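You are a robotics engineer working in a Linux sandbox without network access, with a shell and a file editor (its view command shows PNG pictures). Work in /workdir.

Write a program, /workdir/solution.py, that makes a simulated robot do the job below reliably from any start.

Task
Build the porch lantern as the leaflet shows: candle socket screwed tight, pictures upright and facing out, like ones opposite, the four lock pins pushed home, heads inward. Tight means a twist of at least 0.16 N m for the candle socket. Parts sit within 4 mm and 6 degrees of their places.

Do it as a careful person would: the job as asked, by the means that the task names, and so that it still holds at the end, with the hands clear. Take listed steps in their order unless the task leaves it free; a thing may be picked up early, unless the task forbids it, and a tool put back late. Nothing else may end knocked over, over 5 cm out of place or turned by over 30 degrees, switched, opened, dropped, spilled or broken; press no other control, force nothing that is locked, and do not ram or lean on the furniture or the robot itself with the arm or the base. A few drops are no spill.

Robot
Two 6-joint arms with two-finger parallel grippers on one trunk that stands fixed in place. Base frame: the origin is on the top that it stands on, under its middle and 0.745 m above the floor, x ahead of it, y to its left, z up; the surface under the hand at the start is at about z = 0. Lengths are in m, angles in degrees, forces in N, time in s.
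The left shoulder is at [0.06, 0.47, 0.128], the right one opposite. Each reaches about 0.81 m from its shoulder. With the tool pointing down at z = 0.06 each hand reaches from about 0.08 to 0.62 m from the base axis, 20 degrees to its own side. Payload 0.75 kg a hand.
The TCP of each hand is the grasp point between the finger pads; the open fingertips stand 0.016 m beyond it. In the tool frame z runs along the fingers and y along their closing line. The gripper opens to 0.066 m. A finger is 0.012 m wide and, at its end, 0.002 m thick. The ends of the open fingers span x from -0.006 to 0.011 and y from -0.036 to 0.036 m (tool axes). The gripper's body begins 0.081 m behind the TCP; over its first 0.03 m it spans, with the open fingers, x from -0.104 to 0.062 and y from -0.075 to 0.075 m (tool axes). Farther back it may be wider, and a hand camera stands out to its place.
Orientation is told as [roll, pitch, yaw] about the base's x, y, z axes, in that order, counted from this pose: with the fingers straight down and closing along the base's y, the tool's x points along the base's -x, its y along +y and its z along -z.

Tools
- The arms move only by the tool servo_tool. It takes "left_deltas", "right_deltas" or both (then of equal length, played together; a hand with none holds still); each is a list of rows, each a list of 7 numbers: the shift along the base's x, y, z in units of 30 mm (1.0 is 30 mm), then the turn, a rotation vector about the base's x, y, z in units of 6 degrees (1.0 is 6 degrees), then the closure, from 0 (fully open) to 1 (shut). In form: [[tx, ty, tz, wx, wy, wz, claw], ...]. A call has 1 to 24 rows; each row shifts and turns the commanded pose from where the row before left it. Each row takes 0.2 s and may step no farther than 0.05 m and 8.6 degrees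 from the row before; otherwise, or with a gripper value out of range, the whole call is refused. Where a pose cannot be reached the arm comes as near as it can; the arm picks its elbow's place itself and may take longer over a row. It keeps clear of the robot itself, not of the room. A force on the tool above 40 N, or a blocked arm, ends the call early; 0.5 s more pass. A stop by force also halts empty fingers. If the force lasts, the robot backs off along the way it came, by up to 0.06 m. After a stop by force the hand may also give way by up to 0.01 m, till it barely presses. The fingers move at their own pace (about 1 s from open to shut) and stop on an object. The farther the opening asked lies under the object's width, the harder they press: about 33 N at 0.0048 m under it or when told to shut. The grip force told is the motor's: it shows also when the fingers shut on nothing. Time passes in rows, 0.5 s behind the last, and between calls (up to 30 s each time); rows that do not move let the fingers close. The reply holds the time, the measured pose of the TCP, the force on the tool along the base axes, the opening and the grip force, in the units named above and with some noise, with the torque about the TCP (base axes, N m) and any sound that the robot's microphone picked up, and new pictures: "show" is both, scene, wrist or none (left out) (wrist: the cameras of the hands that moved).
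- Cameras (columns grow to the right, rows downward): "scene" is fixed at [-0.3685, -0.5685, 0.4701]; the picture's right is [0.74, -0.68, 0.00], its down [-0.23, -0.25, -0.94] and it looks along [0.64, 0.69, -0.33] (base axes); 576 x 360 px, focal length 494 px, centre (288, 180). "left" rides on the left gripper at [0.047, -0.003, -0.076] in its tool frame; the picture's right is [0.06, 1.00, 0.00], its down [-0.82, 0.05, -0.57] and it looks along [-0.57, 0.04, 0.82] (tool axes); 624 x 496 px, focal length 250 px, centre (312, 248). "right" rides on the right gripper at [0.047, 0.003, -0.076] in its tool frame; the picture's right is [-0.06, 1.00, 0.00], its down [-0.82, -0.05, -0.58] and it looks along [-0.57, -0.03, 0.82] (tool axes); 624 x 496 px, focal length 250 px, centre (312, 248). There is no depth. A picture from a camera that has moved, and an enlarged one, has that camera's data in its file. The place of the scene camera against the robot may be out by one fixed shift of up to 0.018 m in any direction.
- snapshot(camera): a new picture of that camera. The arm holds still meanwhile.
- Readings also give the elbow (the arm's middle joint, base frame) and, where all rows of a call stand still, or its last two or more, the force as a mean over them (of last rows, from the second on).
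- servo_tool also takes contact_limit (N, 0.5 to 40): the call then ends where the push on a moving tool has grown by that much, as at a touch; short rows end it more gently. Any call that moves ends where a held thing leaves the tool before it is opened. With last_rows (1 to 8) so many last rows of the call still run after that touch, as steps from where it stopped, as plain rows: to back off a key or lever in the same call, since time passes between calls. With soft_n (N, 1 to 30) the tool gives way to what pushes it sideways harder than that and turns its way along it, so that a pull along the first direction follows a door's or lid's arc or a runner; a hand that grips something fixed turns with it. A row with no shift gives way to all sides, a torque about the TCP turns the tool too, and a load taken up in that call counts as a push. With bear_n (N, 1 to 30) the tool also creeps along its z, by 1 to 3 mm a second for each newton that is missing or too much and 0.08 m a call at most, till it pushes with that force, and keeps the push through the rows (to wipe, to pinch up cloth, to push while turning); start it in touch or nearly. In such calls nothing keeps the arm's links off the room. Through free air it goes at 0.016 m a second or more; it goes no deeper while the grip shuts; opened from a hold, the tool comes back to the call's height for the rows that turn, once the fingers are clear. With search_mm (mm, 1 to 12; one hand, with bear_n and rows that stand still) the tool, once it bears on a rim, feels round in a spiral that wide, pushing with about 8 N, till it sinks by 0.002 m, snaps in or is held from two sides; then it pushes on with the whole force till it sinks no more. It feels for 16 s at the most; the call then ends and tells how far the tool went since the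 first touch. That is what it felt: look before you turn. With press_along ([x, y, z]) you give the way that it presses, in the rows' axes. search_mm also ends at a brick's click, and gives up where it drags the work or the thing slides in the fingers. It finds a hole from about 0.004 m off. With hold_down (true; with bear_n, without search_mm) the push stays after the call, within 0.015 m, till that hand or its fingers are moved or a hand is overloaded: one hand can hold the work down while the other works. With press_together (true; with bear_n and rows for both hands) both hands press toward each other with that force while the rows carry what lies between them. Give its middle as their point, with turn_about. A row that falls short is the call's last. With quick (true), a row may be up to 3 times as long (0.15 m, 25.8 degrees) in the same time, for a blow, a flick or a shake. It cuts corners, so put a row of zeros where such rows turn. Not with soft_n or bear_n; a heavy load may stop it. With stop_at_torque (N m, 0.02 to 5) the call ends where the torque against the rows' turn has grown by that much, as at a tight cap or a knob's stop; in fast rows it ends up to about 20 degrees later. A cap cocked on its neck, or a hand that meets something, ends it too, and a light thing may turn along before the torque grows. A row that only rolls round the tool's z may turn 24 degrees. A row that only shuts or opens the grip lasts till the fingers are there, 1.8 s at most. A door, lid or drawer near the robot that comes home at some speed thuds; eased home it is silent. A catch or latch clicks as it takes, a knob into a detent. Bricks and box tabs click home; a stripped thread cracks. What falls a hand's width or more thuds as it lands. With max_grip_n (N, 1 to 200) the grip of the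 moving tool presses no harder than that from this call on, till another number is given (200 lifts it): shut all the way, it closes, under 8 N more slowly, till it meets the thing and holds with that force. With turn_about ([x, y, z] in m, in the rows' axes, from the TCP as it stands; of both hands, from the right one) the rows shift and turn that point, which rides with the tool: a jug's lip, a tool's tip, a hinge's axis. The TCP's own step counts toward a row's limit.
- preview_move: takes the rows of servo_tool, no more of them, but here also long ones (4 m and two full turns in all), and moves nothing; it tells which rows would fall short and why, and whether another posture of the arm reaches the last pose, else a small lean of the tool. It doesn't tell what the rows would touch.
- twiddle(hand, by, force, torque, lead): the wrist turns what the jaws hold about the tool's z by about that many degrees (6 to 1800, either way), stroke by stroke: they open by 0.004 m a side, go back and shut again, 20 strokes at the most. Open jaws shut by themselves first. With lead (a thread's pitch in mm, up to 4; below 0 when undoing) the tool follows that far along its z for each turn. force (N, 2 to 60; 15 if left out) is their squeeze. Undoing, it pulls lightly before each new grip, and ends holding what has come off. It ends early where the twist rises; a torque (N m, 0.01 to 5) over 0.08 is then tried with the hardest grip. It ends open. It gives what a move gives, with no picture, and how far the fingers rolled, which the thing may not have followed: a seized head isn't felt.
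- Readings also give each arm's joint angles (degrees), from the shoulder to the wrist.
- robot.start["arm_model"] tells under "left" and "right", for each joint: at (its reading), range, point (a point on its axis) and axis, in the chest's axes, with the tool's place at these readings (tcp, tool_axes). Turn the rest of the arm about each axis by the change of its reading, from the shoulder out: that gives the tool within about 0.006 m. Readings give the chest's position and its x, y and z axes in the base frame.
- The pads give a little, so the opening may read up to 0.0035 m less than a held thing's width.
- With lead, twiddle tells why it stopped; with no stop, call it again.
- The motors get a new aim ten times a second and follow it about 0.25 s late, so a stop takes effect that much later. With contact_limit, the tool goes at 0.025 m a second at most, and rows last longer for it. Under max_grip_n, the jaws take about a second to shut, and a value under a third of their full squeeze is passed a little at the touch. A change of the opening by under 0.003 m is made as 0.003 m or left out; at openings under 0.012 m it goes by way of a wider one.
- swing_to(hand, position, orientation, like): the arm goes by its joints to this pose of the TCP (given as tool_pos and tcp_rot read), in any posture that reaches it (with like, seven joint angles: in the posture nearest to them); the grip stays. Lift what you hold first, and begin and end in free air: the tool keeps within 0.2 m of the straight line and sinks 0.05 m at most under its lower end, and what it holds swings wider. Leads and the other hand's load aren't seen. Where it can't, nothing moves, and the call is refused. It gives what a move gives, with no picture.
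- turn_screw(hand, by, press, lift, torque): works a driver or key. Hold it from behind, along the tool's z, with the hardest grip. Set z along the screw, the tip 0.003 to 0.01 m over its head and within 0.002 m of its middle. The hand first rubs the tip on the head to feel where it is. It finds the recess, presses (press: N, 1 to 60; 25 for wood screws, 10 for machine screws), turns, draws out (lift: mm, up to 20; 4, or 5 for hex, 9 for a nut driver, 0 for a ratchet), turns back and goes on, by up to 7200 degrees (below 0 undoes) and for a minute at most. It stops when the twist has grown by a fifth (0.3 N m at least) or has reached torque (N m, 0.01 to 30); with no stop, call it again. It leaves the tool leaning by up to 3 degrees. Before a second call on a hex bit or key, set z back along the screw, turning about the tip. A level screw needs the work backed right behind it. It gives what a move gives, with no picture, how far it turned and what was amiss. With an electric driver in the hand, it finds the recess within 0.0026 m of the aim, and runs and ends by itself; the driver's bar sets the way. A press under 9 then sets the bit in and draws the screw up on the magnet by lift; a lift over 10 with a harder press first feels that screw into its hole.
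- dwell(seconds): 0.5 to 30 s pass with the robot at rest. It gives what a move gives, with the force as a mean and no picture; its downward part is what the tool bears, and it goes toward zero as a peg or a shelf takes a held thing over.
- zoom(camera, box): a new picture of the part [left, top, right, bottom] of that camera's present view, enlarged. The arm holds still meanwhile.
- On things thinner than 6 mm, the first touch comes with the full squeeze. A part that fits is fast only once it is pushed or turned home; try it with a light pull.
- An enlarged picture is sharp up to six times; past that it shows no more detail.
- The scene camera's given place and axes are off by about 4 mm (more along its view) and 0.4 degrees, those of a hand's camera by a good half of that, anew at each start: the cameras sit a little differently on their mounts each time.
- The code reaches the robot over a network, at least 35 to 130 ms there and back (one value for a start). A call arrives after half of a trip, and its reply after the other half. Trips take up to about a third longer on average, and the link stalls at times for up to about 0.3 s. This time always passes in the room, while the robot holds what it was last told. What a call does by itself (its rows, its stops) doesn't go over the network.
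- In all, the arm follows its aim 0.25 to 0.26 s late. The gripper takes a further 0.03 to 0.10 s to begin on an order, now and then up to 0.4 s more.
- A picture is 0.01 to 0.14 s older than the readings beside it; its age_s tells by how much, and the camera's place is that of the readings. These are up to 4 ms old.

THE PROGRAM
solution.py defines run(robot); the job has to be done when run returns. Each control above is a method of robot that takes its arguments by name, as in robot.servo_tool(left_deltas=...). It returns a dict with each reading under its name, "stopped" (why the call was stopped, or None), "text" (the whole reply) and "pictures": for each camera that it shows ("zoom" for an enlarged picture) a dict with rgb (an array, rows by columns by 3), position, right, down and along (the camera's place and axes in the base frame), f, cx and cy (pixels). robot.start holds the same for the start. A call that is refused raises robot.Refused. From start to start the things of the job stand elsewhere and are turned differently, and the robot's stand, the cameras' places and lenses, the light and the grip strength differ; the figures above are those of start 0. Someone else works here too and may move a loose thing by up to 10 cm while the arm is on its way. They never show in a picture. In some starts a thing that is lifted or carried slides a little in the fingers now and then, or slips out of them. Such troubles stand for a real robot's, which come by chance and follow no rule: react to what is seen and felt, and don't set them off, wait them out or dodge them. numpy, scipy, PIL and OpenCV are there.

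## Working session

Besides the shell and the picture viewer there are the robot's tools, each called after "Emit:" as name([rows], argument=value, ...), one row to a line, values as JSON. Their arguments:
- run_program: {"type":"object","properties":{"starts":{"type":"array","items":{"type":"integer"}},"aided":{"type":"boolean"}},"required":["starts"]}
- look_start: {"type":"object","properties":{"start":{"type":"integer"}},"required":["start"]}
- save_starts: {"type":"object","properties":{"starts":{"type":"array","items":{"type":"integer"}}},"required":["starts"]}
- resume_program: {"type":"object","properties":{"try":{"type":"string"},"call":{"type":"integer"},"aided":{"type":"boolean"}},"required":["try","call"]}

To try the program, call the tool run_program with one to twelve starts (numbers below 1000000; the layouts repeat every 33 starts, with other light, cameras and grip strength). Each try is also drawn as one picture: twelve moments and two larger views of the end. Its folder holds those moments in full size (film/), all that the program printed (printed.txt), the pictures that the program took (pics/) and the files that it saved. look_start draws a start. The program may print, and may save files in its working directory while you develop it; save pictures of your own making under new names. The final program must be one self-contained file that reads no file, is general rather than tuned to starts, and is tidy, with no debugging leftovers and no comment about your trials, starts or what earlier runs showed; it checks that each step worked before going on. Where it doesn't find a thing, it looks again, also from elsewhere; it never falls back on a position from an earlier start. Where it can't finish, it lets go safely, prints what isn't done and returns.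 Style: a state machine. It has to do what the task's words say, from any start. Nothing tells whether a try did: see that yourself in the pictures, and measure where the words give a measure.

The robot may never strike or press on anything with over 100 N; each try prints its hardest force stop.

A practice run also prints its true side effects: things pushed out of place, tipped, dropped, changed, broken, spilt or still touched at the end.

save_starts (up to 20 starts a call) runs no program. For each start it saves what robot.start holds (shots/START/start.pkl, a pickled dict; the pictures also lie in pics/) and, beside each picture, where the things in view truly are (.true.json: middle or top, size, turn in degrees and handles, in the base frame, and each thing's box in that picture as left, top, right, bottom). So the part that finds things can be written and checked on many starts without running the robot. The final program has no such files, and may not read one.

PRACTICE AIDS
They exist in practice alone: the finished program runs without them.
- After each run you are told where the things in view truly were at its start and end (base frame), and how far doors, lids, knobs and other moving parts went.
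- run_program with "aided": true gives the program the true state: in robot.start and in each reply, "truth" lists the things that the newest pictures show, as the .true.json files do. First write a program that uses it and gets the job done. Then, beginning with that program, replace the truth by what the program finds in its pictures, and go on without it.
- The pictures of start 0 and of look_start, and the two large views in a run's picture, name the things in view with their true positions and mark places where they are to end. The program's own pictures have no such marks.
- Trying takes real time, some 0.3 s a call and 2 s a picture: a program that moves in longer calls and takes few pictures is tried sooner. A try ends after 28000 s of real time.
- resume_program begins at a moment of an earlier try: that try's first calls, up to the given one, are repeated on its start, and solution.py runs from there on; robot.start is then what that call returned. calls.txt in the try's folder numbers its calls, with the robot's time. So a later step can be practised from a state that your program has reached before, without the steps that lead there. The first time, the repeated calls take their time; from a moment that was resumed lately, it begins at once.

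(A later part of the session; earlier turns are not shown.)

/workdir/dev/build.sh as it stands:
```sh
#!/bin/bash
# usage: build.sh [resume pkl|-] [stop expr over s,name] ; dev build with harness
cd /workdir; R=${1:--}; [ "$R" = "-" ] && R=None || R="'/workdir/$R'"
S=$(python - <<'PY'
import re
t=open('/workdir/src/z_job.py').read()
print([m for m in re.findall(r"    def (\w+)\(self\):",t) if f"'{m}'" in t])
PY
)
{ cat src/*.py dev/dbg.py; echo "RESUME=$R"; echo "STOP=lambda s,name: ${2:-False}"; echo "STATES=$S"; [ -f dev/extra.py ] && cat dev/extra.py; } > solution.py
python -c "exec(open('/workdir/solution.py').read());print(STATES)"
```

```bash
cd /workdir; cat src/d_world.py src/h_eyes.py
```

```text
# ---------------------------------------------------------------- the estimate of the world

WORK_AREA = np.array([[-0.06, -0.42], [0.68, 0.74]])
TRUSTED, DOUBTED = 0.75, 0.4


class Node:
    """A frame whose pose on its parent is part of the estimate."""

    def __init__(self, world, parent, local, covariance):
        self.world, self.parent, self.local = world, parent, local
        self.block = world.enrol(self)
        self.forget(covariance)

    def pose(self):
        return self.local if self.parent is None else self.parent.pose() @ self.local

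    def own_motion(self):
        return adjoint(self.pose())

    def jacobian(self):
        """The frame's motion in the base frame for a change of each estimated number."""
        result = np.zeros((6, len(self.world.covariance))) if self.parent is None \
            else self.parent.jacobian()
        result[:, self.block] += self.own_motion()
        return result

    def correct(self, step):
        self.local = self.local @ small_pose(step)

    def forget(self, covariance):
        """Drops what is known about the pose and starts anew from a covariance."""
        self.world.covariance[self.block] = self.world.covariance[:, self.block] = 0
        self.loosen(covariance)

    def loosen(self, covariance):
        self.world.covariance[self.block, self.block] += covariance

    def fade(self, keep, covariance):
        """Lets a passing error decay towards zero and a new one take its place."""
        self.local = blend(np.eye(4), self.local, keep)
        self.world.covariance[self.block] *= keep
        self.world.covariance[:, self.block] *= keep
        self.loosen((1 - keep ** 2) * covariance)


class Linkage(Node):
    """An arm's joints; the estimated numbers are the offsets of their readings."""

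    def __init__(self, world, shoulder, covariance):
        super().__init__(world, shoulder, None, covariance)
        self.readings, self.offsets = np.zeros(6), np.zeros(6)

    def pose(self):
        return self.parent.pose() @ forward(self.readings + self.offsets)

    def own_motion(self):
        return adjoint(self.parent.pose()) @ joint_twists(self.readings + self.offsets)

    def correct(self, step):
        self.offsets = self.offsets + step


class Camera(Node):
    """A camera on a hand or in the room."""

    def __init__(self, world, name, parent, local, covariance, data):
        super().__init__(world, parent, local, covariance)
        self.name, self.lens, self.table_colours = name, Lens(data), []


class Body(Node):
    """A thing on the table, in a holder, in a hand or in the lantern.

    Its agreement is the share of its edges, and of those of its load, that showed in the last pictures.
    """

    def __init__(self, world, name, shape):
        super().__init__(world, None, np.eye(4), np.zeros((6, 6)))
        self.name, self.shape = name, shape
        self.known, self.seat, self.sunk, self.fast = False, None, 0.0, False
        self.kind, self.votes, self.slack, self.last_place = None, np.zeros(4), None, None
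        self.agreement, self.origin = TRUSTED, None

    def put(self, parent, where, covariance, slack=None):
        """Sets the body at a pose in the base frame, from now on riding on a parent.

        The slack is the covariance of the shifts that it may make there unnoticed.
        """
        self.parent, self.known, self.slack = parent, True, covariance if slack is None else slack
        self.local = where if parent is None else inverse(parent.pose()) @ where
        self.agreement = TRUSTED
        self.forget(covariance)

    def root(self):
        """The body on the table, or in a hand, that carries this one."""
        return self.parent.root() if isinstance(self.parent, Body) else self

    def load(self):
        return [body for body in self.world.bodies if body.known and body is not self and body.root() is self]

    def miss(self):
        """Notes that the body did not show, so that it and its carrier are sought."""
        self.agreement = self.root().agreement = 0.0

    def unseat(self):
        if self.seat:
            self.seat.body = None
        self.seat, self.fast, self.sunk = None, False, 0.0

    def lose(self):
        """Notes that the body is no longer where it was."""
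        self.unseat()
        self.parent, self.local, self.known, self.last_place = None, self.pose(), False, self.middle()

    def middle(self):
        return apply(self.pose(), self.shape.centre)

    def corners(self):
        return apply(self.pose(), self.shape.corners)


class World:
    """Kalman filter over the calibration of arms and cameras and the poses of all bodies."""

    def __init__(self):
        self.nodes, self.bodies, self.arms = [], [], []
        self.covariance = np.zeros((0, 0))
        self.floor, self.area = 0.0, WORK_AREA.copy()

    def enrol(self, node):
        self.nodes.append(node)
        self.covariance = np.pad(self.covariance, (0, 6))
        return slice(len(self.covariance) - 6, len(self.covariance))

    def add(self, name, shape):
        self.bodies.append(Body(self, name, shape))
        return self.bodies[-1]

    def sensitivity(self, observer, body):
        """How a body moves against another frame, in its own axes, with each estimated number."""
        return adjoint(inverse(body.pose())) @ (body.jacobian() - observer.jacobian())

    def doubt(self, observer, body):
        rows = self.sensitivity(observer, body)
        return rows @ self.covariance @ rows.T

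    def solids(self, skip=()):
        """Pose, shape and owner of everything that takes up room."""
        found = [(body.pose(), body.shape, body) for body in self.bodies if body.known]
        found += [(where, shape, arm) for arm in self.arms for where, shape in arm.solids()]
        found.append((np.eye(4), TRUNK, self))
        return [solid for solid in found if solid[2] not in skip]

    def screen(self, camera, where, skip=()):
        """A test of which points, given in a camera's frame, are hidden from it at a pose."""
        own = [arm for arm in self.arms if arm.camera is camera]
        view = inverse(where)
        solids = [(view @ frame, shape, 0.5 * MM if isinstance(owner, Body) else 3 * MM)
                  for frame, shape, owner in self.solids([*skip, *own])]
        solids += [(inverse(camera.local) @ frame, FINGER, 2.5 * MM)
                   for arm in own for frame in finger_poses(arm.opening)]
        centres = np.array([apply(frame, shape.centre) for frame, shape, _ in solids])
        radii = np.array([shape.radius + margin for _, shape, margin in solids])

        def hidden(points):
            result = np.zeros(len(points), bool)
            share = np.clip(centres @ points.T / (points ** 2).sum(1), 0, 1)
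            near = norm(centres[:, None] - share[..., None] * points, axis=2) < radii[:, None]
            for index in np.flatnonzero(near.any(1)):
                frame, shape, margin = solids[index]
                back, some = inverse(frame), near[index] & ~result
                result[some] = shape.blocks(apply(back, points[some]), back[:3, 3], margin)
            return result
        return hidden

    def fit(self, picture, body, pinned=None, slack=0, load=()):
        """Fits a body, with a load, near its expected place; `pinned` says to how many pixels that is right."""
        camera, where = picture.camera.pose(), body.pose()
        screen = self.screen(picture.camera, camera, [body, *load])
        shape = Group([(inverse(where) @ member.pose(), member.shape) for member in (body, *load)])
        return fit_shape(picture, shape, inverse(camera) @ where, self.doubt(picture.camera, body) + slack,
                         lambda points, relative: screen(apply(relative, points)), pinned)

    def track(self, picture, body, load=()):
        """Fits a body that may have shifted, by a little or by its whole slack; tells also whether it has."""
        fit, shifted = self.fit(picture, body, load=load), 0
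        for share, gain in ((1 / 16, 0.06), (1, 0.13)):
            if fit and (fit.support < 0.75 or fit.surprise > 4):
                wide = self.fit(picture, body, slack=share * body.slack, load=load)
                if wide and wide.good and wide.count > max(25, 0.75 * fit.count) \
                        and wide.merit > max(fit.merit + gain, 0.55):
                    fit, shifted = wide, share
        body.loosen(shifted * body.slack)
        if fit and body.parent is None:
            body.agreement += (fit.support - body.agreement) * fit.count / (fit.count + 80)
        return fit, shifted > 0

    def absorb(self, camera, body, fit):
        """Corrects the whole estimate with one fit."""
        damping = np.linalg.inv(np.eye(6) + fit.information @ spread(0.12, 0.08))
        information, gradient = damping @ fit.information, damping @ fit.gradient
        total = np.zeros(len(self.covariance))
        for _ in range(4):
            rows = self.sensitivity(camera, body)
            miss = difference(inverse(camera.pose()) @ body.pose(), fit.relative)
            shared = self.covariance @ rows.T
            gain = shared @ np.linalg.inv(np.eye(6) + information @ rows @ shared)
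            step = gain @ (information @ (miss + rows @ total) + gradient) - total
            total += step
            for node in self.nodes:
                node.correct(step[node.block])
            if np.abs(step).max() < 2e-3:
                break
        self.covariance -= gain @ information @ shared.T
        self.covariance = (self.covariance + self.covariance.T) / 2

    def measure(self, picture, bodies, watched):
        """Fits bodies in a picture, one after another; gives the fit of each that shows.

        What stands on the table is tracked with its load; of the rest, only the watched bodies are tracked.
        """
        carriers, fits = [body for body in bodies if body.parent is None and body.load()], {}
        for body in carriers:
            fit, shifted = self.track(picture, body, body.load())
            if shifted:
                self.absorb(picture.camera, body, fit)
        for body in bodies:
            tracked = body not in carriers and (body.parent is None or body in watched)
            fit = self.track(picture, body)[0] if tracked else self.fit(picture, body)
            if fit:
                fits[body] = fit
                if fit.good:
                    self.absorb(picture.camera, body, fit)
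        return fits


# ---------------------------------------------------------------- looking

SIGHT = np.array([-0.12, 0.0, 0.993])
RESTING = spread([15, 15, 0.4], [0.2, 0.2, 10])
LEANING = spread([15, 15, 0.5], [2.5, 0.3, 10])
ASTRAY = spread([20, 20, 0.2], [0.1, 0.1, 5])
SHOVED = spread([5, 5, 0.1], [0.1, 0.1, 3])
IN_RACK = spread([0.7, 0.3, 0.2], [2.5, 0.15, 0.3])
IN_HOLDER = spread(0.5, [0.8, 0.8, 2.5])
MOTIF = lattice(np.arange(-21, 22, 3), [1.8], np.arange(50, 98, 3)) * MM
OVER_MOTIF = MOTIF - (0, 5 * MM, 0)


class Eyes:
    """Aims the cameras, takes pictures and works them into the estimate."""

    def __init__(self, world, link):
        self.world, self.link = world, link
        start = link.robot.start['pictures']
        self.scene = Camera(world, 'scene', None, camera_pose(start['scene']), spread(12, 0.45),
                            start['scene'])
        self.cells = lattice(*(np.arange(low + 0.02, high, 0.035) for low, high in WORK_AREA.T), [0.02])
        self.times_seen = np.zeros(len(self.cells))
        self.picture = None

    def shoot(self, camera, points=None, margin=0.012):
        """A picture, enlarged to the given points; None if they are out of view."""
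        if points is None:
            data = self.link.call('snapshot', camera=camera.name)['pictures'][camera.name]
        else:
            seen = apply(inverse(camera.pose()), points)
            pixels = camera.lens.project(seen)
            if not camera.lens.contains(pixels, -20).any():
                return None
            scale = camera.lens.focal / max(np.median(seen[:, 2]), 0.03)
            low, high = (np.clip(ends, 0, camera.lens.size) for ends in
                         (pixels.min(0) - margin * scale, pixels.max(0) + margin * scale))
            share = np.clip(max(*(high - low) / camera.lens.size, scale / 5000), 1 / 6, 1)
            size = camera.lens.size * share
            corner = np.clip((low + high - size) / 2, 0, camera.lens.size - size)
            box = [float(value) for value in (*corner, *corner + size)]
            data = self.link.call('zoom', camera=camera.name, box=box)['pictures']['zoom']
        for arm in self.world.arms:
            if arm.camera is camera:
                arm.stand_at(camera_pose(data) @ inverse(arm.mount))
        return Picture(data, camera)

    def measure(self, picture, watched=()):
        """Fits the known bodies in a picture, the large and steady ones first."""
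        bodies = [body for body in self.world.bodies if body.known and body.shape is not LEAFLET]
        bodies.sort(key=lambda body: (body.shape is not BASE, body not in watched, -body.shape.radius))
        return self.world.measure(picture, bodies, watched)

    def look(self, camera, watched, points=None, margin=0.012):
        """Measures what shows in a picture of some bodies; gives those that are where they seem."""
        points = np.vstack([body.corners() for body in watched]) if points is None else points
        self.picture = self.shoot(camera, points, margin)
        fits = self.measure(self.picture, watched) if self.picture else {}
        return [body for body, fit in fits.items() if fit.good]

    def orient(self, post):
        """Lets the last picture vote on which way a post's grooves and hole face; True if that is new."""
        local = post.local
        for quarter in range(4):
            post.local = local @ pose(rotation=rot_z(quarter * np.pi / 2))
            fit = self.world.fit(self.picture, post, 1.0)
            post.votes[quarter] += (fit.matches - 0.5).sum() if fit else 0
        best = int(post.votes.argmax())
        post.local, post.votes = local @ pose(rotation=rot_z(best * np.pi / 2)), np.roll(post.votes, -best)
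        if best:
            post.forget(IN_HOLDER)
        return best != 0

    def identify(self, panel):
        """Tells from the last picture which tree a panel shows, and on which side."""
        camera, colours = self.picture.camera, Colours(self.world, self.picture)
        for where in (panel.pose(), panel.pose() @ pose(rotation=rot_z(np.pi))):
            points = apply(where, MOTIF)[self.in_view(camera, camera.pose(), apply(where, OVER_MOTIF), lens=self.picture)]
            counts = {kind: colours.sample(colours.mask(kind), points)[0].sum() for kind in ('maple', 'pine')}
            kind = max(counts, key=counts.get)
            if counts[kind] > max(12, 0.12 * len(points), 4 * min(counts.values())):
                panel.put(panel.parent, where, IN_RACK / 4, IN_RACK)
                panel.kind, panel.shape = kind, PANEL
                return

    def in_view(self, camera, where, points, skip=(), lens=None):
        seen, lens = apply(inverse(where), points), lens or camera.lens
        visible = lens.contains(lens.project(seen), 8)
        visible[visible] = ~self.world.screen(camera, where, skip)(seen[visible])
        return visible

    def viewpoints(self, arm, target, distances, count=60, spin=0.5):
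        """Joint angles at which the arm's camera has a target in its clear upper half."""
        offset = target - arm.shoulder.local[:3, 3]
        found = []
        for _ in range(count * 25):
            rotation = tool_rotation(np.arctan2(offset[1], offset[0]) + RANDOM.uniform(-1.7, 1.7),
                                     RANDOM.uniform(-0.2, 1.4), RANDOM.uniform(-spin, spin))
            place = target - rotation @ (SIGHT * RANDOM.uniform(*distances) + arm.mount[:3, 3])
            joints = arm.joints_for(pose(place, rotation))
            if arm.room(joints) > 4 * DEG and np.abs(joints[3]) < 2 and place[0] > 0.1:
                found.append(joints)
            if len(found) == count:
                break
        return found

    def take_best(self, arm, views, worth, extra=()):
        """Moves the arm to the worthiest of the views that it can get to."""
        self.clear_view(arm)
        room = Room(arm, extra=extra)
        views = [joints for joints in views if room.clearance(joints) > TRAVEL_MARGIN + 4 * MM]
        values = [worth(joints, arm.pose_at(joints) @ arm.camera.local)
                  - 0.15 * norm((joints - arm.joints) * JOINT_LEVERS) for joints in views]
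        for index in np.argsort(values)[::-1][:4]:
            try:
                room.route(views[index])
            except StepFailed:
                continue
            travel(arm, views[index])
            self.clear_view(arm)
            return

    @staticmethod
    def clear_view(arm):
        """Opens empty fingers, which else hide much of their camera's picture."""
        if not arm.held and arm.closure > 0.1 and Room(arm).clearance(arm.joints, WIDEST) > 6 * MM:
            arm.set_opening(WIDEST)

    def aim(self, arm, points, skip=(), distances=(0.16, 0.42), unlike=(), extra=(), steep=0.6, front=(0, 0, 0)):
        """Moves an arm to where its camera sees the points well, from a new side or from their front if need be."""
        target = points.mean(0)

        def worth(_, where):
            line = where[:3, 3] - target
            direction = line / norm(line)
            likeness = max([abs(direction @ other) for other in unlike], default=0)
            return 2 * self.in_view(arm.camera, where, points, skip).mean() - 1.2 * norm(line) \
                - likeness ** 2 - 0.6 * abs(direction[2] - steep) + 3 * min(direction @ front, 0.45)
        self.take_best(arm, self.viewpoints(arm, target, distances), worth, extra)

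    def line_of_sight(self, camera, points):
        line = camera.pose()[:3, 3] - points.mean(0)
        return line / norm(line)

    def scan(self, arm, wanted, focus=None):
        """Looks at the part of the table seen least, and finds what it can of the wanted bodies."""
        need = 0.35 ** self.times_seen * (1 if focus is None else
                                          np.exp(-norm(self.cells - focus, axis=1) / 0.12))
        near = need * (norm(self.cells - arm.shoulder.local[:3, 3], axis=1) < 0.68)
        targets = self.cells[RANDOM.choice(len(near), 12, p=near ** 2 / (near ** 2).sum())]

        def covered(where):
            offsets = where[:3, 3] - self.cells
            return self.in_view(arm.camera, where, self.cells) \
                & (norm(offsets, axis=1) < 0.62) & (norm(offsets[:, :2], axis=1) < 1.2 * offsets[:, 2])
        views = [view for target in targets for view in self.viewpoints(arm, target, (0.34, 0.5), 5, 1.5)]
        self.take_best(arm, views, lambda _, where: 4 * need[covered(where)].sum() / need.sum())
        self.spot(arm.camera, wanted)
        self.times_seen += covered(arm.camera.pose())

    def spot(self, camera, wanted):
        """Finds wanted bodies in a camera's present view."""
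        picture = self.shoot(camera)
        self.measure(picture)
        for name, pattern in PATTERNS.items():
            missing = [body for body in wanted if body.name == name and not body.known]
            guesses = Colours(self.world, picture).candidates(pattern, len(missing) + 1) if missing else []
            for guess in guesses:
                close = picture
                if missing and pattern.shape.radius < 0.06:
                    close = self.shoot(camera, apply(guess, pattern.shape.corners), 0.025)
                    guess = next(iter(Colours(self.world, close).candidates(pattern, 1)), None)
                if missing and guess is not None and self.confirm(close, missing[0], pattern, guess):
                    missing.pop(0)

    def confirm(self, picture, body, pattern, guess):
        """Takes a guess as the body's pose if the edges bear it out."""
        rail = body.name == 'panel'
        body.put(None, guess, LEANING if rail else RESTING, SHOVED)
        scale = picture.focal / norm(picture.camera.pose()[:3, 3] - body.middle())
        shape, body.shape = body.shape, pattern.shape
        fit = self.world.fit(picture, body, 2 + 1.2 * pattern.step * scale)
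        body.shape, body.known = shape, bool(fit and fit.good and fit.support > (0.75 if rail else 0.58))
        if body.known:
            self.world.absorb(picture.camera, body, fit)
        return body.known

    def relocate(self, arm, body):
        """Finds a large thing that may have been shifted with all that stands in it."""
        members, lines = [body, *body.load()], []
        surroundings = body.middle() + box(130, 130, 0, 60) * MM
        for _ in range(3):
            self.aim(arm, surroundings, members, (0.4, 0.55), lines, steep=0.8)
            lines.append(self.line_of_sight(arm.camera, surroundings))
            picture = self.shoot(arm.camera, np.vstack([surroundings, *(one.corners() for one in members)]), 0.05)
            if picture and self.search(picture, body):
                return True
        return False

    def search(self, picture, body):
        """Tries a grid of places and turns round a body's pose, and takes the one that its edges bear out."""
        start, covariance, best = body.pose(), body.world.covariance.copy(), (0.0, None)
        shifts = [shift for shift in lattice(*[np.arange(-0.1, 0.11, 0.05)] * 2, [0]) if norm(shift) < 0.115]
        for yaw in (0, 12, -12, 24, -24, 38, -38):
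            for shift in shifts:
                body.put(None, pose(shift) @ start @ pose(rotation=rot_z(yaw * DEG)), ASTRAY, SHOVED)
                fit = self.world.fit(picture, body, load=body.load())
                if fit and fit.good and fit.count > 80 and fit.support > best[0]:
                    best = (fit.support, fit, body.pose())
            if best[0] > 0.62:
                body.put(None, best[2], ASTRAY, SHOVED)
                self.world.absorb(picture.camera, body, best[1])
                return True
        body.local, body.world.covariance = start, covariance
        return False

    def calibrate(self, arm, base, count):
        """Pictures of the base from postures that differ as much as they can."""
        top = apply(base.pose(), rectangle(80, 80, BASE_TOP) * MM)
        postures, album = [arm.joints], []
        for _ in range(count + 3):
            def worth(joints, where):
                novelty = min(norm((joints - other) * (2, 2, 2, 1, 1, 0.6)) for other in postures)
                return novelty + 2 * self.in_view(arm.camera, where, top, [base]).mean()
            self.take_best(arm, self.viewpoints(arm, top.mean(0), (0.3, 0.55), spin=1.6), worth)
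            picture = self.shoot(arm.camera, apply(base.pose(), BASE.corners), 0.05)
            postures.append(arm.joints)
            fit = self.world.fit(picture, base)
            if fit and fit.good and fit.count > 60:
                self.world.absorb(arm.camera, base, fit)
                album.append((arm, arm.joints, fit))
            if len(album) == count:
                return album
        raise StepFailed(f'the {arm.name} camera does not show the base')

    def recalibrate(self, base, album):
        """Works through the calibration fits anew, now about the nearly right values."""
        present = [arm.joints for arm in self.world.arms]
        for arm in self.world.arms:
            arm.doubt_calibration()
        base.forget(RESTING)
        for arm, joints, fit in album:
            arm.set_joints(joints)
            self.world.absorb(arm.camera, base, fit)
        for arm, joints in zip(self.world.arms, present):
            arm.set_joints(joints)
```

```bash
cd /workdir; rm -f dev/extra.py; dev/build.sh; rm -rf /tmp/src_036; cp -r src /tmp/src_036; df -h /workdir | tail -1; du -sh runs
```

```text
['calibrate', 'survey', 'seek', 'study_posts', 'study_panels', 'choose', 'approach', 'grasp', 'drag', 'carry', 'align', 'insert', 'press', 'pinch', 'screw', 'regrip', 'release', 'verify', 'inspect', 'recover', 'give_up', 'finish']
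/dev/vda        252G  7.8G   74G  10% /
6.2G	runs
```

Emit:
run_program(starts=[41,76,110,147,182,218,253,287,321,64,98,45])

```text
start 41: the program ran to its end; ended at 1734 s after 1105 calls; force stops 0; side effects: none; picture: runs/036_start41/film.png
truly, at the start (base frame, m): lantern base middle [0.334, 0.083, 0.021], turned 88.0 degrees; battery candle middle [0.473, 0.012, 0.037], turned -44.0 degrees; grooved post middle [0.313, 0.295, 0.105], turned -101.0 degrees; lock pin middle [0.258, 0.401, 0.008], turned -10.0 degrees; grooved post middle [0.377, 0.283, 0.105], turned -11.0 degrees; lock pin middle [0.448, 0.273, 0.008], turned -48.0 degrees; grooved post middle [0.301, 0.231, 0.105], turned -101.0 degrees; lock pin middle [0.169, 0.337, 0.008], turned 64.0 degrees; grooved post middle [0.365, 0.219, 0.105], turned -11.0 degrees; lock pin middle [0.192, -0.05, 0.008], turned 42.0 degrees; maple panel middle [0.311, -0.18, 0.078], turned -120.0 degrees; pine panel middle [0.343, -0.198, 0.078], turned -120.0 degrees; maple panel middle [0.425, -0.246, 0.078], turned -120.0 degrees; pine panel middle [0.381, -0.221, 0.078], turned -120.0 degrees; lantern frame middle [0.422, 0.496, 0.022], turned 108.0 degrees; candle socket middle [0.152, 0.043, 0.015], turned 4.0 degrees
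truly, at the end (base frame, m): lantern base middle [0.333, 0.084, 0.021], turned 88.0 degrees; battery candle middle [0.333, 0.083, 0.087], turned -48.0 degrees; grooved post middle [0.391, 0.022, 0.108], turned 88.0 degrees; lock pin middle [0.258, 0.401, 0.008], turned -10.0 degrees; grooved post middle [0.395, 0.142, 0.108], turned 179.0 degrees; lock pin middle [0.448, 0.273, 0.008], turned -48.0 degrees; grooved post middle [0.271, 0.025, 0.108], turned -1.0 degrees; lock pin middle [0.169, 0.337, 0.008], turned 64.0 degrees; grooved post middle [0.274, 0.145, 0.108], turned -92.0 degrees; lock pin middle [0.192, -0.05, 0.008], turned 42.0 degrees; pine panel middle [0.125, 0.082, 0.07], turned -90.0 degrees; maple panel middle [0.392, 0.082, 0.104], turned 88.0 degrees; pine panel middle [0.377, -0.221, 0.077], turned -120.0 degrees; lantern frame middle [0.422, 0.496, 0.022], turned 108.0 degrees; candle socket middle [0.333, 0.084, 0.049], turned -150.0 degrees; post holder middle [0.334, 0.26, 0.016], turned -101.0 degrees
insert: the socket did not go in
insert: the socket did not go in
insert: the post did not go in
carry: no free way for the left arm
carry: no free way for the left arm
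carry: no free way for the left arm
carry: no free way for the left arm
carry: no free way for the left arm
carry: no free way for the left arm
carry: no free way for the left arm
carry: no free way for the left arm
Not in place: panel, panel, frame, pin, pin, pin, pin
[1105 1734s] END None real 3367 cpu 353

start 76: the program ran to its end; ended at 1699 s after 1036 calls; force stops 0; side effects: none; picture: runs/036_start76/film.png
truly, at the start (base frame, m): lantern base middle [0.33, 0.089, 0.021], turned 175.0 degrees; battery candle middle [0.201, -0.007, 0.037], turned 48.0 degrees; grooved post middle [0.217, 0.304, 0.105], turned -74.0 degrees; grooved post middle [0.28, 0.321, 0.105], turned 16.0 degrees; grooved post middle [0.235, 0.241, 0.105], turned -74.0 degrees; lock pin middle [0.38, 0.233, 0.008], turned -34.0 degrees; grooved post middle [0.297, 0.259, 0.105], turned 16.0 degrees; lock pin middle [0.113, 0.184, 0.008], turned -9.0 degrees; maple panel middle [0.314, -0.204, 0.078], turned -109.0 degrees; pine panel middle [0.349, -0.216, 0.078], turned -109.0 degrees; maple panel middle [0.439, -0.247, 0.078], turned -109.0 degrees; pine panel middle [0.391, -0.23, 0.078], turned -109.0 degrees; lantern frame middle [0.291, 0.454, 0.022], turned 175.0 degrees; candle socket middle [0.437, -0.084, 0.015], turned 5.0 degrees; post holder middle [0.257, 0.281, 0.016], turned -74.0 degrees; panel holder middle [0.373, -0.224, 0.013], turned -109.0 degrees
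truly, at the end (base frame, m): lantern base middle [0.33, 0.089, 0.021], turned 176.0 degrees; battery candle middle [0.331, 0.089, 0.087], turned -16.0 degrees; grooved post middle [0.267, 0.034, 0.109], turned -3.0 degrees; lock pin middle [0.148, 0.277, 0.008], turned 80.0 degrees; grooved post middle [0.386, 0.025, 0.108], turned 86.0 degrees; lock pin middle [0.515, 0.516, 0.008], turned -137.0 degrees; grooved post middle [0.395, 0.145, 0.108], turned 176.0 degrees; lock pin middle [0.38, 0.233, 0.008], turned -34.0 degrees; grooved post middle [0.275, 0.154, 0.108], turned -95.0 degrees; lock pin middle [0.113, 0.184, 0.008], turned -9.0 degrees; maple panel middle [0.271, 0.094, 0.104], turned -94.0 degrees; pine panel middle [0.216, 0.013, 0.06], turned -88.0 degrees; maple panel middle [0.39, 0.085, 0.104], turned 85.0 degrees; pine panel middle [0.388, -0.231, 0.077], turned -109.0 degrees; lantern frame middle [0.291, 0.454, 0.022], turned 175.0 degrees; candle socket middle [0.33, 0.089, 0.049], turned 102.0 degrees
carry: no free way for the right arm
carry: no free way for the left arm
carry: no free way for the left arm
carry: no free way for the left arm
carry: no free way for the left arm
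carry: no free way for the left arm
carry: no free way for the left arm
carry: no free way for the left arm
carry: no free way for the left arm
Not in place: panel, panel, frame, pin, pin, pin, pin
[1036 1699s] END None real 3518 cpu 387

start 110: the program ran to its end; ended at 3365 s after 1936 calls; force stops 0; side effects: none; picture: runs/036_start110/film.png
truly, at the start (base frame, m): lantern base middle [0.366, 0.084, 0.021], turned 107.0 degrees; battery candle middle [0.226, -0.039, 0.037], turned 125.0 degrees; grooved post middle [0.386, 0.36, 0.105], turned -104.0 degrees; lock pin middle [0.25, 0.247, 0.008], turned -173.0 degrees; grooved post middle [0.449, 0.345, 0.105], turned -14.0 degrees; lock pin middle [0.501, 0.359, 0.008], turned 86.0 degrees; grooved post middle [0.371, 0.297, 0.105], turned -104.0 degrees; lock pin middle [0.481, 0.215, 0.008], turned 5.0 degrees; grooved post middle [0.434, 0.281, 0.105], turned -14.0 degrees; lock pin middle [0.298, 0.326, 0.008], turned 77.0 degrees; maple panel middle [0.278, -0.172, 0.078], turned -106.0 degrees; pine panel middle [0.313, -0.182, 0.078], turned -106.0 degrees; maple panel middle [0.405, -0.208, 0.078], turned -106.0 degrees; pine panel middle [0.355, -0.194, 0.078], turned -106.0 degrees; lantern frame middle [0.411, 0.499, 0.022], turned 6.0 degrees; candle socket middle [0.221, 0.148, 0.015], turned -134.0 degrees
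truly, at the end (base frame, m): lantern base middle [0.366, 0.084, 0.021], turned 106.0 degrees; grooved post middle [0.406, 0.159, 0.108], turned -164.0 degrees; lock pin middle [0.325, 0.009, 0.194], turned 18.0 degrees; grooved post middle [0.325, 0.009, 0.108], turned 16.0 degrees; lock pin middle [0.279, 0.121, 0.194], turned -78.0 degrees; grooved post middle [0.44, 0.043, 0.108], turned 106.0 degrees; lock pin middle [0.404, 0.158, 0.194], turned -162.0 degrees; grooved post middle [0.291, 0.125, 0.108], turned -74.0 degrees; lock pin middle [0.44, 0.043, 0.194], turned 109.0 degrees; maple panel middle [0.382, 0.026, 0.104], turned 16.0 degrees; pine panel middle [0.309, 0.067, 0.104], turned -74.0 degrees; maple panel middle [0.349, 0.142, 0.104], turned -164.0 degrees; pine panel middle [0.423, 0.101, 0.104], turned 106.0 degrees; lantern frame middle [0.365, 0.084, 0.196], turned 16.0 degrees; post holder middle [0.408, 0.322, 0.016], turned -104.0 degrees; panel holder middle [0.337, -0.19, 0.013], turned -106.0 degrees
verify: the pin is not where it was left
approach: the pin is not where it was
approach: the pin is not where it was
verify: the pin stands 16 mm out
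approach: the pin is not where it was
survey: the pin was not found
approach: the pin is not where it was
survey: the pin was not found
Not in place: pin
[1936 3365s] END None real 6573 cpu 629

start 147: the program ran to its end; ended at 2382 s after 1522 calls; force stops 0; side effects: none; picture: runs/036_start147/film.png
truly, at the start (base frame, m): lantern base middle [0.325, 0.034, 0.021], turned 113.0 degrees; battery candle middle [0.504, -0.23, 0.037], turned -14.0 degrees; grooved post middle [0.198, 0.256, 0.105], turned -87.0 degrees; lock pin middle [0.048, 0.164, 0.008], turned -80.0 degrees; grooved post middle [0.263, 0.259, 0.105], turned 3.0 degrees; lock pin middle [0.134, 0.289, 0.008], turned -9.0 degrees; grooved post middle [0.201, 0.191, 0.105], turned -87.0 degrees; lock pin middle [0.175, 0.079, 0.008], turned -85.0 degrees; grooved post middle [0.266, 0.194, 0.105], turned 3.0 degrees; lock pin middle [0.239, 0.39, 0.008], turned -152.0 degrees; maple panel middle [0.253, -0.194, 0.078], turned -82.0 degrees; pine panel middle [0.289, -0.189, 0.078], turned -82.0 degrees; maple panel middle [0.383, -0.176, 0.078], turned -82.0 degrees; pine panel middle [0.333, -0.183, 0.078], turned -82.0 degrees; lantern frame middle [0.481, 0.403, 0.022], turned -24.0 degrees; candle socket middle [0.476, 0.016, 0.015], turned 135.0 degrees
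truly, at the end (base frame, m): lantern base middle [0.325, 0.034, 0.021], turned 113.0 degrees; battery candle middle [0.325, 0.034, 0.087], turned -25.0 degrees; grooved post middle [0.293, -0.045, 0.108], turned 24.0 degrees; lock pin middle [0.293, -0.045, 0.194], turned 24.0 degrees; grooved post middle [0.403, 0.002, 0.108], turned 113.0 degrees; lock pin middle [0.245, 0.065, 0.194], turned -69.0 degrees; grooved post middle [0.356, 0.113, 0.108], turned -157.0 degrees; lock pin middle [0.403, 0.003, 0.194], turned 114.0 degrees; grooved post middle [0.246, 0.065, 0.108], turned -69.0 degrees; lock pin middle [0.355, 0.113, 0.194], turned -157.0 degrees; maple panel middle [0.38, 0.058, 0.104], turned 114.0 degrees; pine panel middle [0.348, -0.022, 0.104], turned 23.0 degrees; maple panel middle [0.269, 0.009, 0.104], turned -67.0 degrees; pine panel middle [0.3, 0.088, 0.104], turned -156.0 degrees; lantern frame middle [0.325, 0.034, 0.196], turned -67.0 degrees; candle socket middle [0.325, 0.034, 0.049], turned 167.0 degrees
The lantern is built.
[1522 2382s] END None real 4531 cpu 388

start 182: the program ran to its end; ended at 1425 s after 847 calls; force stops 0; side effects: none; picture: runs/036_start182/film.png
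truly, at the start (base frame, m): lantern base middle [0.293, 0.053, 0.021], turned -174.0 degrees; battery candle middle [0.384, -0.281, 0.037], turned -44.0 degrees; grooved post middle [0.409, 0.299, 0.105], turned -81.0 degrees; lock pin middle [0.246, 0.325, 0.008], turned 20.0 degrees; grooved post middle [0.473, 0.309, 0.105], turned 9.0 degrees; grooved post middle [0.419, 0.235, 0.105], turned -81.0 degrees; lock pin middle [0.122, 0.056, 0.008], turned -6.0 degrees; grooved post middle [0.484, 0.245, 0.105], turned 9.0 degrees; lock pin middle [0.145, 0.133, 0.008], turned -164.0 degrees; maple panel middle [0.296, -0.153, 0.078], turned -80.0 degrees; pine panel middle [0.332, -0.146, 0.078], turned -80.0 degrees; maple panel middle [0.426, -0.129, 0.078], turned -80.0 degrees; pine panel middle [0.375, -0.138, 0.078], turned -80.0 degrees; lantern frame middle [0.337, 0.457, 0.022], turned 28.0 degrees; candle socket middle [0.186, -0.138, 0.015], turned 91.0 degrees; panel holder middle [0.357, -0.142, 0.013], turned -80.0 degrees
truly, at the end (base frame, m): lantern base middle [0.294, 0.053, 0.021], turned -174.0 degrees; battery candle middle [0.294, 0.052, 0.087], turned -36.0 degrees; grooved post middle [0.36, -0.001, 0.108], turned 96.0 degrees; lock pin middle [0.246, 0.325, 0.008], turned 20.0 degrees; grooved post middle [0.347, 0.119, 0.108], turned -174.0 degrees; lock pin middle [0.059, 0.173, 0.008], turned -143.0 degrees; grooved post middle [0.24, -0.013, 0.108], turned 6.0 degrees; lock pin middle [0.33, 0.243, 0.008], turned -179.0 degrees; grooved post middle [0.228, 0.106, 0.108], turned -84.0 degrees; lock pin middle [0.145, 0.133, 0.008], turned -164.0 degrees; maple panel middle [0.125, 0.003, 0.003], turned 91.0 degrees; pine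 panel middle [0.332, -0.146, 0.078], turned -80.0 degrees; maple panel middle [0.426, -0.129, 0.078], turned -80.0 degrees; pine panel middle [0.375, -0.139, 0.078], turned -80.0 degrees; lantern frame middle [0.337, 0.457, 0.022], turned 28.0 degrees; candle socket middle [0.294, 0.053, 0.049], turned -49.0 degrees
carry: no free way for the left arm
carry: no free way for the left arm
carry: no free way for the left arm
carry: no free way for the left arm
carry: no free way for the left arm
carry: no free way for the left arm
carry: no free way for the left arm
carry: no free way for the left arm
Not in place: panel, panel, panel, panel, frame, pin, pin, pin, pin
[847 1425s] END None real 2593 cpu 266

start 218: the program ran to its end; ended at 2299 s after 1548 calls; force stops 0; side effects: none; picture: runs/036_start218/film.png
truly, at the start (base frame, m): lantern base middle [0.318, 0.022, 0.021], turned 88.0 degrees; battery candle middle [0.437, -0.137, 0.037], turned -29.0 degrees; grooved post middle [0.357, 0.324, 0.105], turned -107.0 degrees; lock pin middle [0.393, 0.161, 0.008], turned 175.0 degrees; grooved post middle [0.419, 0.306, 0.105], turned -17.0 degrees; lock pin middle [0.278, 0.252, 0.008], turned 63.0 degrees; grooved post middle [0.338, 0.262, 0.105], turned -107.0 degrees; lock pin middle [0.15, -0.038, 0.008], turned 36.0 degrees; grooved post middle [0.401, 0.243, 0.105], turned -17.0 degrees; lock pin middle [0.263, 0.188, 0.008], turned -145.0 degrees; maple panel middle [0.19, -0.178, 0.078], turned -100.0 degrees; pine panel middle [0.226, -0.184, 0.078], turned -100.0 degrees; maple panel middle [0.32, -0.201, 0.078], turned -100.0 degrees; pine panel middle [0.269, -0.192, 0.078], turned -100.0 degrees; lantern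 frame middle [0.418, 0.459, 0.022], turned 13.0 degrees; candle socket middle [0.169, 0.047, 0.015], turned -37.0 degrees
truly, at the end (base frame, m): lantern base middle [0.318, 0.022, 0.021], turned 88.0 degrees; battery candle middle [0.318, 0.022, 0.087], turned 83.0 degrees; grooved post middle [0.255, -0.036, 0.108], turned -4.0 degrees; lock pin middle [0.379, 0.079, 0.194], turned 178.0 degrees; grooved post middle [0.38, 0.079, 0.108], turned 178.0 degrees; lock pin middle [0.255, -0.036, 0.194], turned -4.0 degrees; grooved post middle [0.375, -0.041, 0.108], turned 88.0 degrees; lock pin middle [0.375, -0.041, 0.194], turned 88.0 degrees; grooved post middle [0.26, 0.084, 0.108], turned -92.0 degrees; lock pin middle [0.26, 0.084, 0.194], turned -92.0 degrees; maple panel middle [0.378, 0.019, 0.104], turned 88.0 degrees; pine panel middle [0.32, 0.082, 0.104], turned 177.0 degrees; maple panel middle [0.257, 0.024, 0.104], turned -92.0 degrees; pine panel middle [0.315, -0.038, 0.104], turned -2.0 degrees; lantern frame middle [0.318, 0.021, 0.196], turned -92.0 degrees; candle socket middle [0.318, 0.022, 0.049], turned 41.0 degrees
approach: the pin is not where it was
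The lantern is built.
[1548 2299s] END None real 4467 cpu 394

start 253: the program ran to its end; ended at 1656 s after 765 calls; force stops 0; side effects: none; picture: runs/036_start253/film.png
truly, at the start (base frame, m): lantern base middle [0.344, 0.073, 0.021], turned 80.0 degrees; battery candle middle [0.119, 0.159, 0.037], turned 66.0 degrees; grooved post middle [0.218, 0.275, 0.105], turned -77.0 degrees; grooved post middle [0.281, 0.29, 0.105], turned 13.0 degrees; grooved post middle [0.233, 0.212, 0.105], turned -77.0 degrees; lock pin middle [0.181, 0.104, 0.008], turned 163.0 degrees; grooved post middle [0.296, 0.226, 0.105], turned 13.0 degrees; lock pin middle [0.565, 0.259, 0.008], turned 143.0 degrees; maple panel middle [0.329, -0.105, 0.078], turned -103.0 degrees; pine panel middle [0.365, -0.113, 0.078], turned -103.0 degrees; maple panel middle [0.458, -0.134, 0.078], turned -103.0 degrees; pine panel middle [0.408, -0.122, 0.078], turned -103.0 degrees; lantern frame middle [0.357, 0.435, 0.022], turned -71.0 degrees; candle socket middle [0.214, -0.077, 0.015], turned 57.0 degrees; panel holder middle [0.39, -0.118, 0.013], turned -103.0 degrees; post holder middle [0.257, 0.251, 0.016], turned -77.0 degrees
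truly, at the end (base frame, m): lantern base middle [0.344, 0.073, 0.021], turned 80.0 degrees; battery candle middle [0.119, 0.159, 0.037], turned 66.0 degrees; grooved post middle [0.218, 0.275, 0.105], turned -77.0 degrees; grooved post middle [0.281, 0.29, 0.105], turned 13.0 degrees; grooved post middle [0.233, 0.212, 0.105], turned -77.0 degrees; grooved post middle [0.296, 0.226, 0.105], turned 13.0 degrees; lock pin middle [0.565, 0.259, 0.008], turned 143.0 degrees; maple panel middle [0.329, -0.105, 0.078], turned -103.0 degrees; pine panel middle [0.365, -0.113, 0.078], turned -103.0 degrees; maple panel middle [0.458, -0.134, 0.078], turned -103.0 degrees; pine panel middle [0.408, -0.122, 0.078], turned -103.0 degrees; lantern frame middle [0.357, 0.435, 0.022], turned -71.0 degrees; candle socket middle [0.345, 0.032, 0.049], turned 139.0 degrees; post holder middle [0.257, 0.251, 0.016], turned -77.0 degrees; fire grate middle [0.23, -0.62, 0.011], turned -90.0 degrees; chute fork middle [0.338, 0.633, 0.02], turned -92.0 degrees
carry: the socket slipped out of the left hand
survey: the socket was not found
survey: the socket was not found
survey: the socket was not found
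survey: the socket was not found
survey: the socket was not found
survey: the socket was not found
survey: the socket was not found
Not in place: socket, candle, post, post, post, post, panel, panel, panel, panel, frame, pin, pin, pin, pin
[765 1656s] END None real 2310 cpu 187

start 287: the program ran to its end; ended at 2546 s after 1601 calls; force stops 0; side effects: none; picture: runs/036_start287/film.png
truly, at the start (base frame, m): lantern base middle [0.353, 0.128, 0.021], turned -167.0 degrees; battery candle middle [0.456, -0.08, 0.037], turned -154.0 degrees; grooved post middle [0.398, 0.378, 0.105], turned -110.0 degrees; lock pin middle [0.272, 0.356, 0.008], turned 137.0 degrees; grooved post middle [0.459, 0.355, 0.105], turned -20.0 degrees; lock pin middle [0.214, 0.234, 0.008], turned 179.0 degrees; grooved post middle [0.376, 0.316, 0.105], turned -110.0 degrees; lock pin middle [0.321, 0.503, 0.008], turned -122.0 degrees; grooved post middle [0.437, 0.294, 0.105], turned -20.0 degrees; lock pin middle [0.529, 0.099, 0.008], turned -155.0 degrees; maple panel middle [0.26, -0.054, 0.078], turned -126.0 degrees; pine panel middle [0.29, -0.076, 0.078], turned -126.0 degrees; maple panel middle [0.367, -0.132, 0.078], turned -126.0 degrees; pine panel middle [0.325, -0.102, 0.078], turned -126.0 degrees; lantern frame middle [0.474, 0.509, 0.022], turned -173.0 degrees; candle socket middle [0.155, 0.11, 0.015], turned 29.0 degrees
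truly, at the end (base frame, m): lantern base middle [0.354, 0.128, 0.021], turned -167.0 degrees; battery candle middle [0.354, 0.127, 0.087], turned -145.0 degrees; grooved post middle [0.426, 0.083, 0.108], turned 103.0 degrees; lock pin middle [0.398, 0.199, 0.194], turned -167.0 degrees; grooved post middle [0.398, 0.199, 0.108], turned -167.0 degrees; lock pin middle [0.214, 0.234, 0.008], turned 179.0 degrees; grooved post middle [0.309, 0.056, 0.108], turned 14.0 degrees; lock pin middle [0.426, 0.084, 0.194], turned 103.0 degrees; grooved post middle [0.281, 0.172, 0.108], turned -77.0 degrees; lock pin middle [0.309, 0.056, 0.194], turned 14.0 degrees; maple panel middle [0.295, 0.114, 0.104], turned -77.0 degrees; pine panel middle [0.339, 0.186, 0.104], turned -167.0 degrees; maple panel middle [0.412, 0.141, 0.104], turned 104.0 degrees; pine panel middle [0.367, 0.069, 0.104], turned 13.0 degrees; lantern frame middle [0.354, 0.127, 0.196], turned -77.0 degrees; post holder middle [0.415, 0.337, 0.016], turned -110.0 degrees
approach: the pin is not where it was
insert: the post did not go in
choose: no grip brings the pin to its place
choose: no grip brings the pin to its place
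choose: no grip brings the pin to its place
choose: no grip brings the pin to its place
choose: no grip brings the pin to its place
choose: no grip brings the pin to its place
choose: no grip brings the pin to its place
choose: no grip brings the pin to its place
Not in place: pin
[1601 2546s] END None real 5057 cpu 420

start 321: the program ran to its end; ended at 2490 s after 1662 calls; force stops 0; side effects: none; picture: runs/036_start321/film.png
truly, at the start (base frame, m): lantern base middle [0.346, 0.062, 0.021], turned 85.0 degrees; battery candle middle [0.165, -0.012, 0.037], turned -153.0 degrees; grooved post middle [0.236, 0.282, 0.105], turned -81.0 degrees; lock pin middle [0.177, 0.134, 0.008], turned 139.0 degrees; grooved post middle [0.3, 0.292, 0.105], turned 9.0 degrees; lock pin middle [0.475, 0.254, 0.008], turned 165.0 degrees; grooved post middle [0.246, 0.218, 0.105], turned -81.0 degrees; lock pin middle [0.471, 0.017, 0.008], turned -109.0 degrees; grooved post middle [0.31, 0.228, 0.105], turned 9.0 degrees; lock pin middle [0.264, 0.417, 0.008], turned -156.0 degrees; maple panel middle [0.323, -0.247, 0.078], turned -91.0 degrees; pine panel middle [0.359, -0.248, 0.078], turned -91.0 degrees; maple panel middle [0.454, -0.25, 0.078], turned -91.0 degrees; pine panel middle [0.403, -0.249, 0.078], turned -91.0 degrees; lantern frame middle [0.467, 0.436, 0.022], turned 129.0 degrees; candle socket middle [0.361, -0.072, 0.015], turned 178.0 degrees
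truly, at the end (base frame, m): lantern base middle [0.346, 0.062, 0.021], turned 85.0 degrees; battery candle middle [0.347, 0.061, 0.087], turned 164.0 degrees; grooved post middle [0.282, 0.007, 0.108], turned -3.0 degrees; lock pin middle [0.402, -0.003, 0.194], turned 86.0 degrees; grooved post middle [0.401, -0.003, 0.108], turned 86.0 degrees; lock pin middle [0.41, 0.116, 0.194], turned 176.0 degrees; grooved post middle [0.411, 0.117, 0.108], turned 176.0 degrees; lock pin middle [0.471, 0.017, 0.008], turned -109.0 degrees; grooved post middle [0.291, 0.126, 0.108], turned -95.0 degrees; lock pin middle [0.282, 0.007, 0.194], turned -3.0 degrees; maple panel middle [0.35, 0.122, 0.104], turned 175.0 degrees; pine panel middle [0.286, 0.066, 0.104], turned -94.0 degrees; maple panel middle [0.341, 0.002, 0.104], turned -4.0 degrees; pine panel middle [0.406, 0.057, 0.104], turned 86.0 degrees; lantern frame middle [0.346, 0.061, 0.196], turned -4.0 degrees; candle socket middle [0.346, 0.062, 0.049], turned 31.0 degrees
insert: the post did not go in
verify: the panel is not where it was left
choose: no grip brings the pin to its place
choose: no grip brings the pin to its place
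choose: no grip brings the pin to its place
choose: no grip brings the pin to its place
choose: no grip brings the pin to its place
choose: no grip brings the pin to its place
choose: no grip brings the pin to its place
choose: no grip brings the pin to its place
Not in place: pin
[1662 2490s] END None real 4729 cpu 387

start 64: the program ran to its end; ended at 2459 s after 1681 calls; force stops 0; side effects: none; picture: runs/036_start64/film.png
truly, at the start (base frame, m): lantern base middle [0.382, 0.018, 0.021], turned 25.0 degrees; battery candle middle [0.305, -0.307, 0.037], turned -101.0 degrees; grooved post middle [0.294, 0.326, 0.105], turned -117.0 degrees; lock pin middle [0.17, 0.14, 0.008], turned 166.0 degrees; grooved post middle [0.352, 0.297, 0.105], turned -27.0 degrees; lock pin middle [0.012, 0.326, 0.008], turned -99.0 degrees; grooved post middle [0.265, 0.268, 0.105], turned -117.0 degrees; lock pin middle [0.24, 0.162, 0.008], turned -18.0 degrees; grooved post middle [0.323, 0.239, 0.105], turned -27.0 degrees; lock pin middle [0.163, 0.026, 0.008], turned -58.0 degrees; maple panel middle [0.321, -0.178, 0.078], turned -95.0 degrees; pine panel middle [0.357, -0.182, 0.078], turned -95.0 degrees; maple panel middle [0.452, -0.191, 0.078], turned -95.0 degrees; pine panel middle [0.401, -0.186, 0.078], turned -95.0 degrees; lantern frame middle [0.373, 0.481, 0.022], turned 138.0 degrees; candle socket middle [0.208, -0.055, 0.015], turned 7.0 degrees
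truly, at the end (base frame, m): lantern base middle [0.331, 0.056, 0.021], turned 26.0 degrees; battery candle middle [0.33, 0.057, 0.087], turned -169.0 degrees; grooved post middle [0.411, 0.029, 0.108], turned 116.0 degrees; lock pin middle [0.411, 0.03, 0.194], turned 117.0 degrees; grooved post middle [0.304, -0.024, 0.108], turned 26.0 degrees; lock pin middle [0.012, 0.326, 0.008], turned -99.0 degrees; grooved post middle [0.357, 0.136, 0.108], turned -154.0 degrees; lock pin middle [0.357, 0.136, 0.194], turned -154.0 degrees; grooved post middle [0.25, 0.083, 0.108], turned -64.0 degrees; lock pin middle [0.304, -0.024, 0.194], turned 27.0 degrees; maple panel middle [0.385, 0.083, 0.104], turned 117.0 degrees; pine panel middle [0.358, 0.003, 0.104], turned 26.0 degrees; maple panel middle [0.277, 0.029, 0.104], turned -64.0 degrees; pine panel middle [0.303, 0.11, 0.104], turned -154.0 degrees; lantern frame middle [0.331, 0.056, 0.196], turned -63.0 degrees; candle socket middle [0.331, 0.056, 0.049], turned 36.0 degrees
verify: the pin is not in its seat
grasp: the fingers did not get round the pin
grasp: the fingers did not get round the pin
grasp: the fingers did not get round the pin
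grasp: the fingers did not get round the pin
grasp: the fingers did not get round the pin
grasp: the fingers did not get round the pin
grasp: the fingers did not get round the pin
grasp: the fingers did not get round the pin
Not in place: pin
[1681 2459s] END None real 4874 cpu 398

start 98: the program ran to its end; ended at 1917 s after 1366 calls; force stops 2, the hardest at 40 N; side effects: none; picture: runs/036_start98/film.png
truly, at the start (base frame, m): lantern base middle [0.453, 0.101, 0.021], turned -134.0 degrees; battery candle middle [0.276, -0.163, 0.037], turned 145.0 degrees; grooved post middle [0.38, 0.377, 0.105], turned -101.0 degrees; lock pin middle [0.213, 0.477, 0.008], turned -60.0 degrees; grooved post middle [0.444, 0.364, 0.105], turned -11.0 degrees; lock pin middle [0.28, 0.166, 0.008], turned -61.0 degrees; grooved post middle [0.367, 0.313, 0.105], turned -101.0 degrees; lock pin middle [0.279, 0.004, 0.008], turned -28.0 degrees; grooved post middle [0.431, 0.3, 0.105], turned -11.0 degrees; lock pin middle [0.225, 0.317, 0.008], turned -119.0 degrees; maple panel middle [0.383, -0.093, 0.078], turned -99.0 degrees; pine panel middle [0.42, -0.098, 0.078], turned -99.0 degrees; maple panel middle [0.514, -0.113, 0.078], turned -99.0 degrees; pine panel middle [0.463, -0.105, 0.078], turned -99.0 degrees; lantern frame middle [0.448, 0.539, 0.022], turned 127.0 degrees; candle socket middle [0.159, 0.107, 0.015], turned -149.0 degrees
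truly, at the end (base frame, m): lantern base middle [0.453, 0.1, 0.021], turned -134.0 degrees; grooved post middle [0.453, 0.185, 0.108], turned -134.0 degrees; lock pin middle [0.213, 0.477, 0.008], turned -60.0 degrees; grooved post middle [0.454, 0.015, 0.108], turned 45.0 degrees; lock pin middle [0.28, 0.166, 0.008], turned -61.0 degrees; grooved post middle [0.539, 0.101, 0.108], turned 136.0 degrees; lock pin middle [0.279, 0.004, 0.008], turned -28.0 degrees; grooved post middle [0.369, 0.099, 0.108], turned -45.0 degrees; lock pin middle [0.225, 0.317, 0.008], turned -119.0 degrees; maple panel middle [0.496, 0.142, 0.104], turned 136.0 degrees; pine panel middle [0.41, 0.142, 0.104], turned -134.0 degrees; maple panel middle [0.411, 0.057, 0.104], turned -45.0 degrees; pine panel middle [0.497, 0.058, 0.104], turned 46.0 degrees; lantern frame middle [0.483, 0.548, 0.022], turned 130.0 degrees; post holder middle [0.404, 0.339, 0.016], turned -102.0 degrees; fire grate middle [0.28, -0.57, 0.011], turned -90.0 degrees
grasp: the fingers did not get round the frame
grasp: the fingers did not get round the frame
grasp: the fingers did not get round the frame
grasp: the fingers did not get round the frame
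grasp: the fingers did not get round the frame
approach: the frame does not stand as planned
grasp: the fingers did not get round the frame
grasp: the fingers did not get round the frame
Not in place: frame, pin, pin, pin, pin
[1366 1917s] END None real 3499 cpu 261

start 45: the program ran to its end; ended at 2726 s after 1767 calls; force stops 0; side effects: none; picture: runs/036_start45/film.png
truly, at the start (base frame, m): lantern base middle [0.475, 0.078, 0.021], turned 111.0 degrees; battery candle middle [0.305, 0.051, 0.037], turned 22.0 degrees; grooved post middle [0.374, 0.341, 0.105], turned -58.0 degrees; lock pin middle [0.196, 0.113, 0.008], turned -99.0 degrees; grooved post middle [0.429, 0.376, 0.105], turned 32.0 degrees; lock pin middle [0.27, 0.323, 0.008], turned -42.0 degrees; grooved post middle [0.409, 0.287, 0.105], turned -58.0 degrees; grooved post middle [0.464, 0.321, 0.105], turned 32.0 degrees; lock pin middle [0.186, 0.037, 0.008], turned 51.0 degrees; maple panel middle [0.401, -0.117, 0.078], turned -113.0 degrees; pine panel middle [0.434, -0.131, 0.078], turned -113.0 degrees; maple panel middle [0.522, -0.169, 0.078], turned -113.0 degrees; pine panel middle [0.475, -0.149, 0.078], turned -113.0 degrees; lantern frame middle [0.489, 0.53, 0.022], turned -122.0 degrees; candle socket middle [0.259, -0.21, 0.015], turned -105.0 degrees; panel holder middle [0.458, -0.142, 0.013], turned -113.0 degrees
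truly, at the end (base frame, m): lantern base middle [0.421, 0.126, 0.021], turned 108.0 degrees; battery candle middle [0.422, 0.125, 0.087], turned 40.0 degrees; grooved post middle [0.382, 0.05, 0.108], turned 18.0 degrees; lock pin middle [0.345, 0.164, 0.194], turned -72.0 degrees; grooved post middle [0.496, 0.087, 0.108], turned 108.0 degrees; lock pin middle [0.383, 0.051, 0.194], turned 19.0 degrees; grooved post middle [0.46, 0.201, 0.108], turned -162.0 degrees; lock pin middle [0.459, 0.201, 0.194], turned -162.0 degrees; grooved post middle [0.346, 0.164, 0.108], turned -72.0 degrees; lock pin middle [0.496, 0.088, 0.194], turned 108.0 degrees; maple panel middle [0.479, 0.144, 0.104], turned 108.0 degrees; pine panel middle [0.439, 0.069, 0.104], turned 18.0 degrees; maple panel middle [0.364, 0.106, 0.104], turned -72.0 degrees; pine panel middle [0.403, 0.183, 0.104], turned -162.0 degrees; lantern frame middle [0.421, 0.126, 0.196], turned -72.0 degrees; candle socket middle [0.421, 0.126, 0.049], turned -51.0 degrees
grasp: the fingers did not get round the socket
The lantern is built.
[1767 2726s] END None real 5223 cpu 433
```

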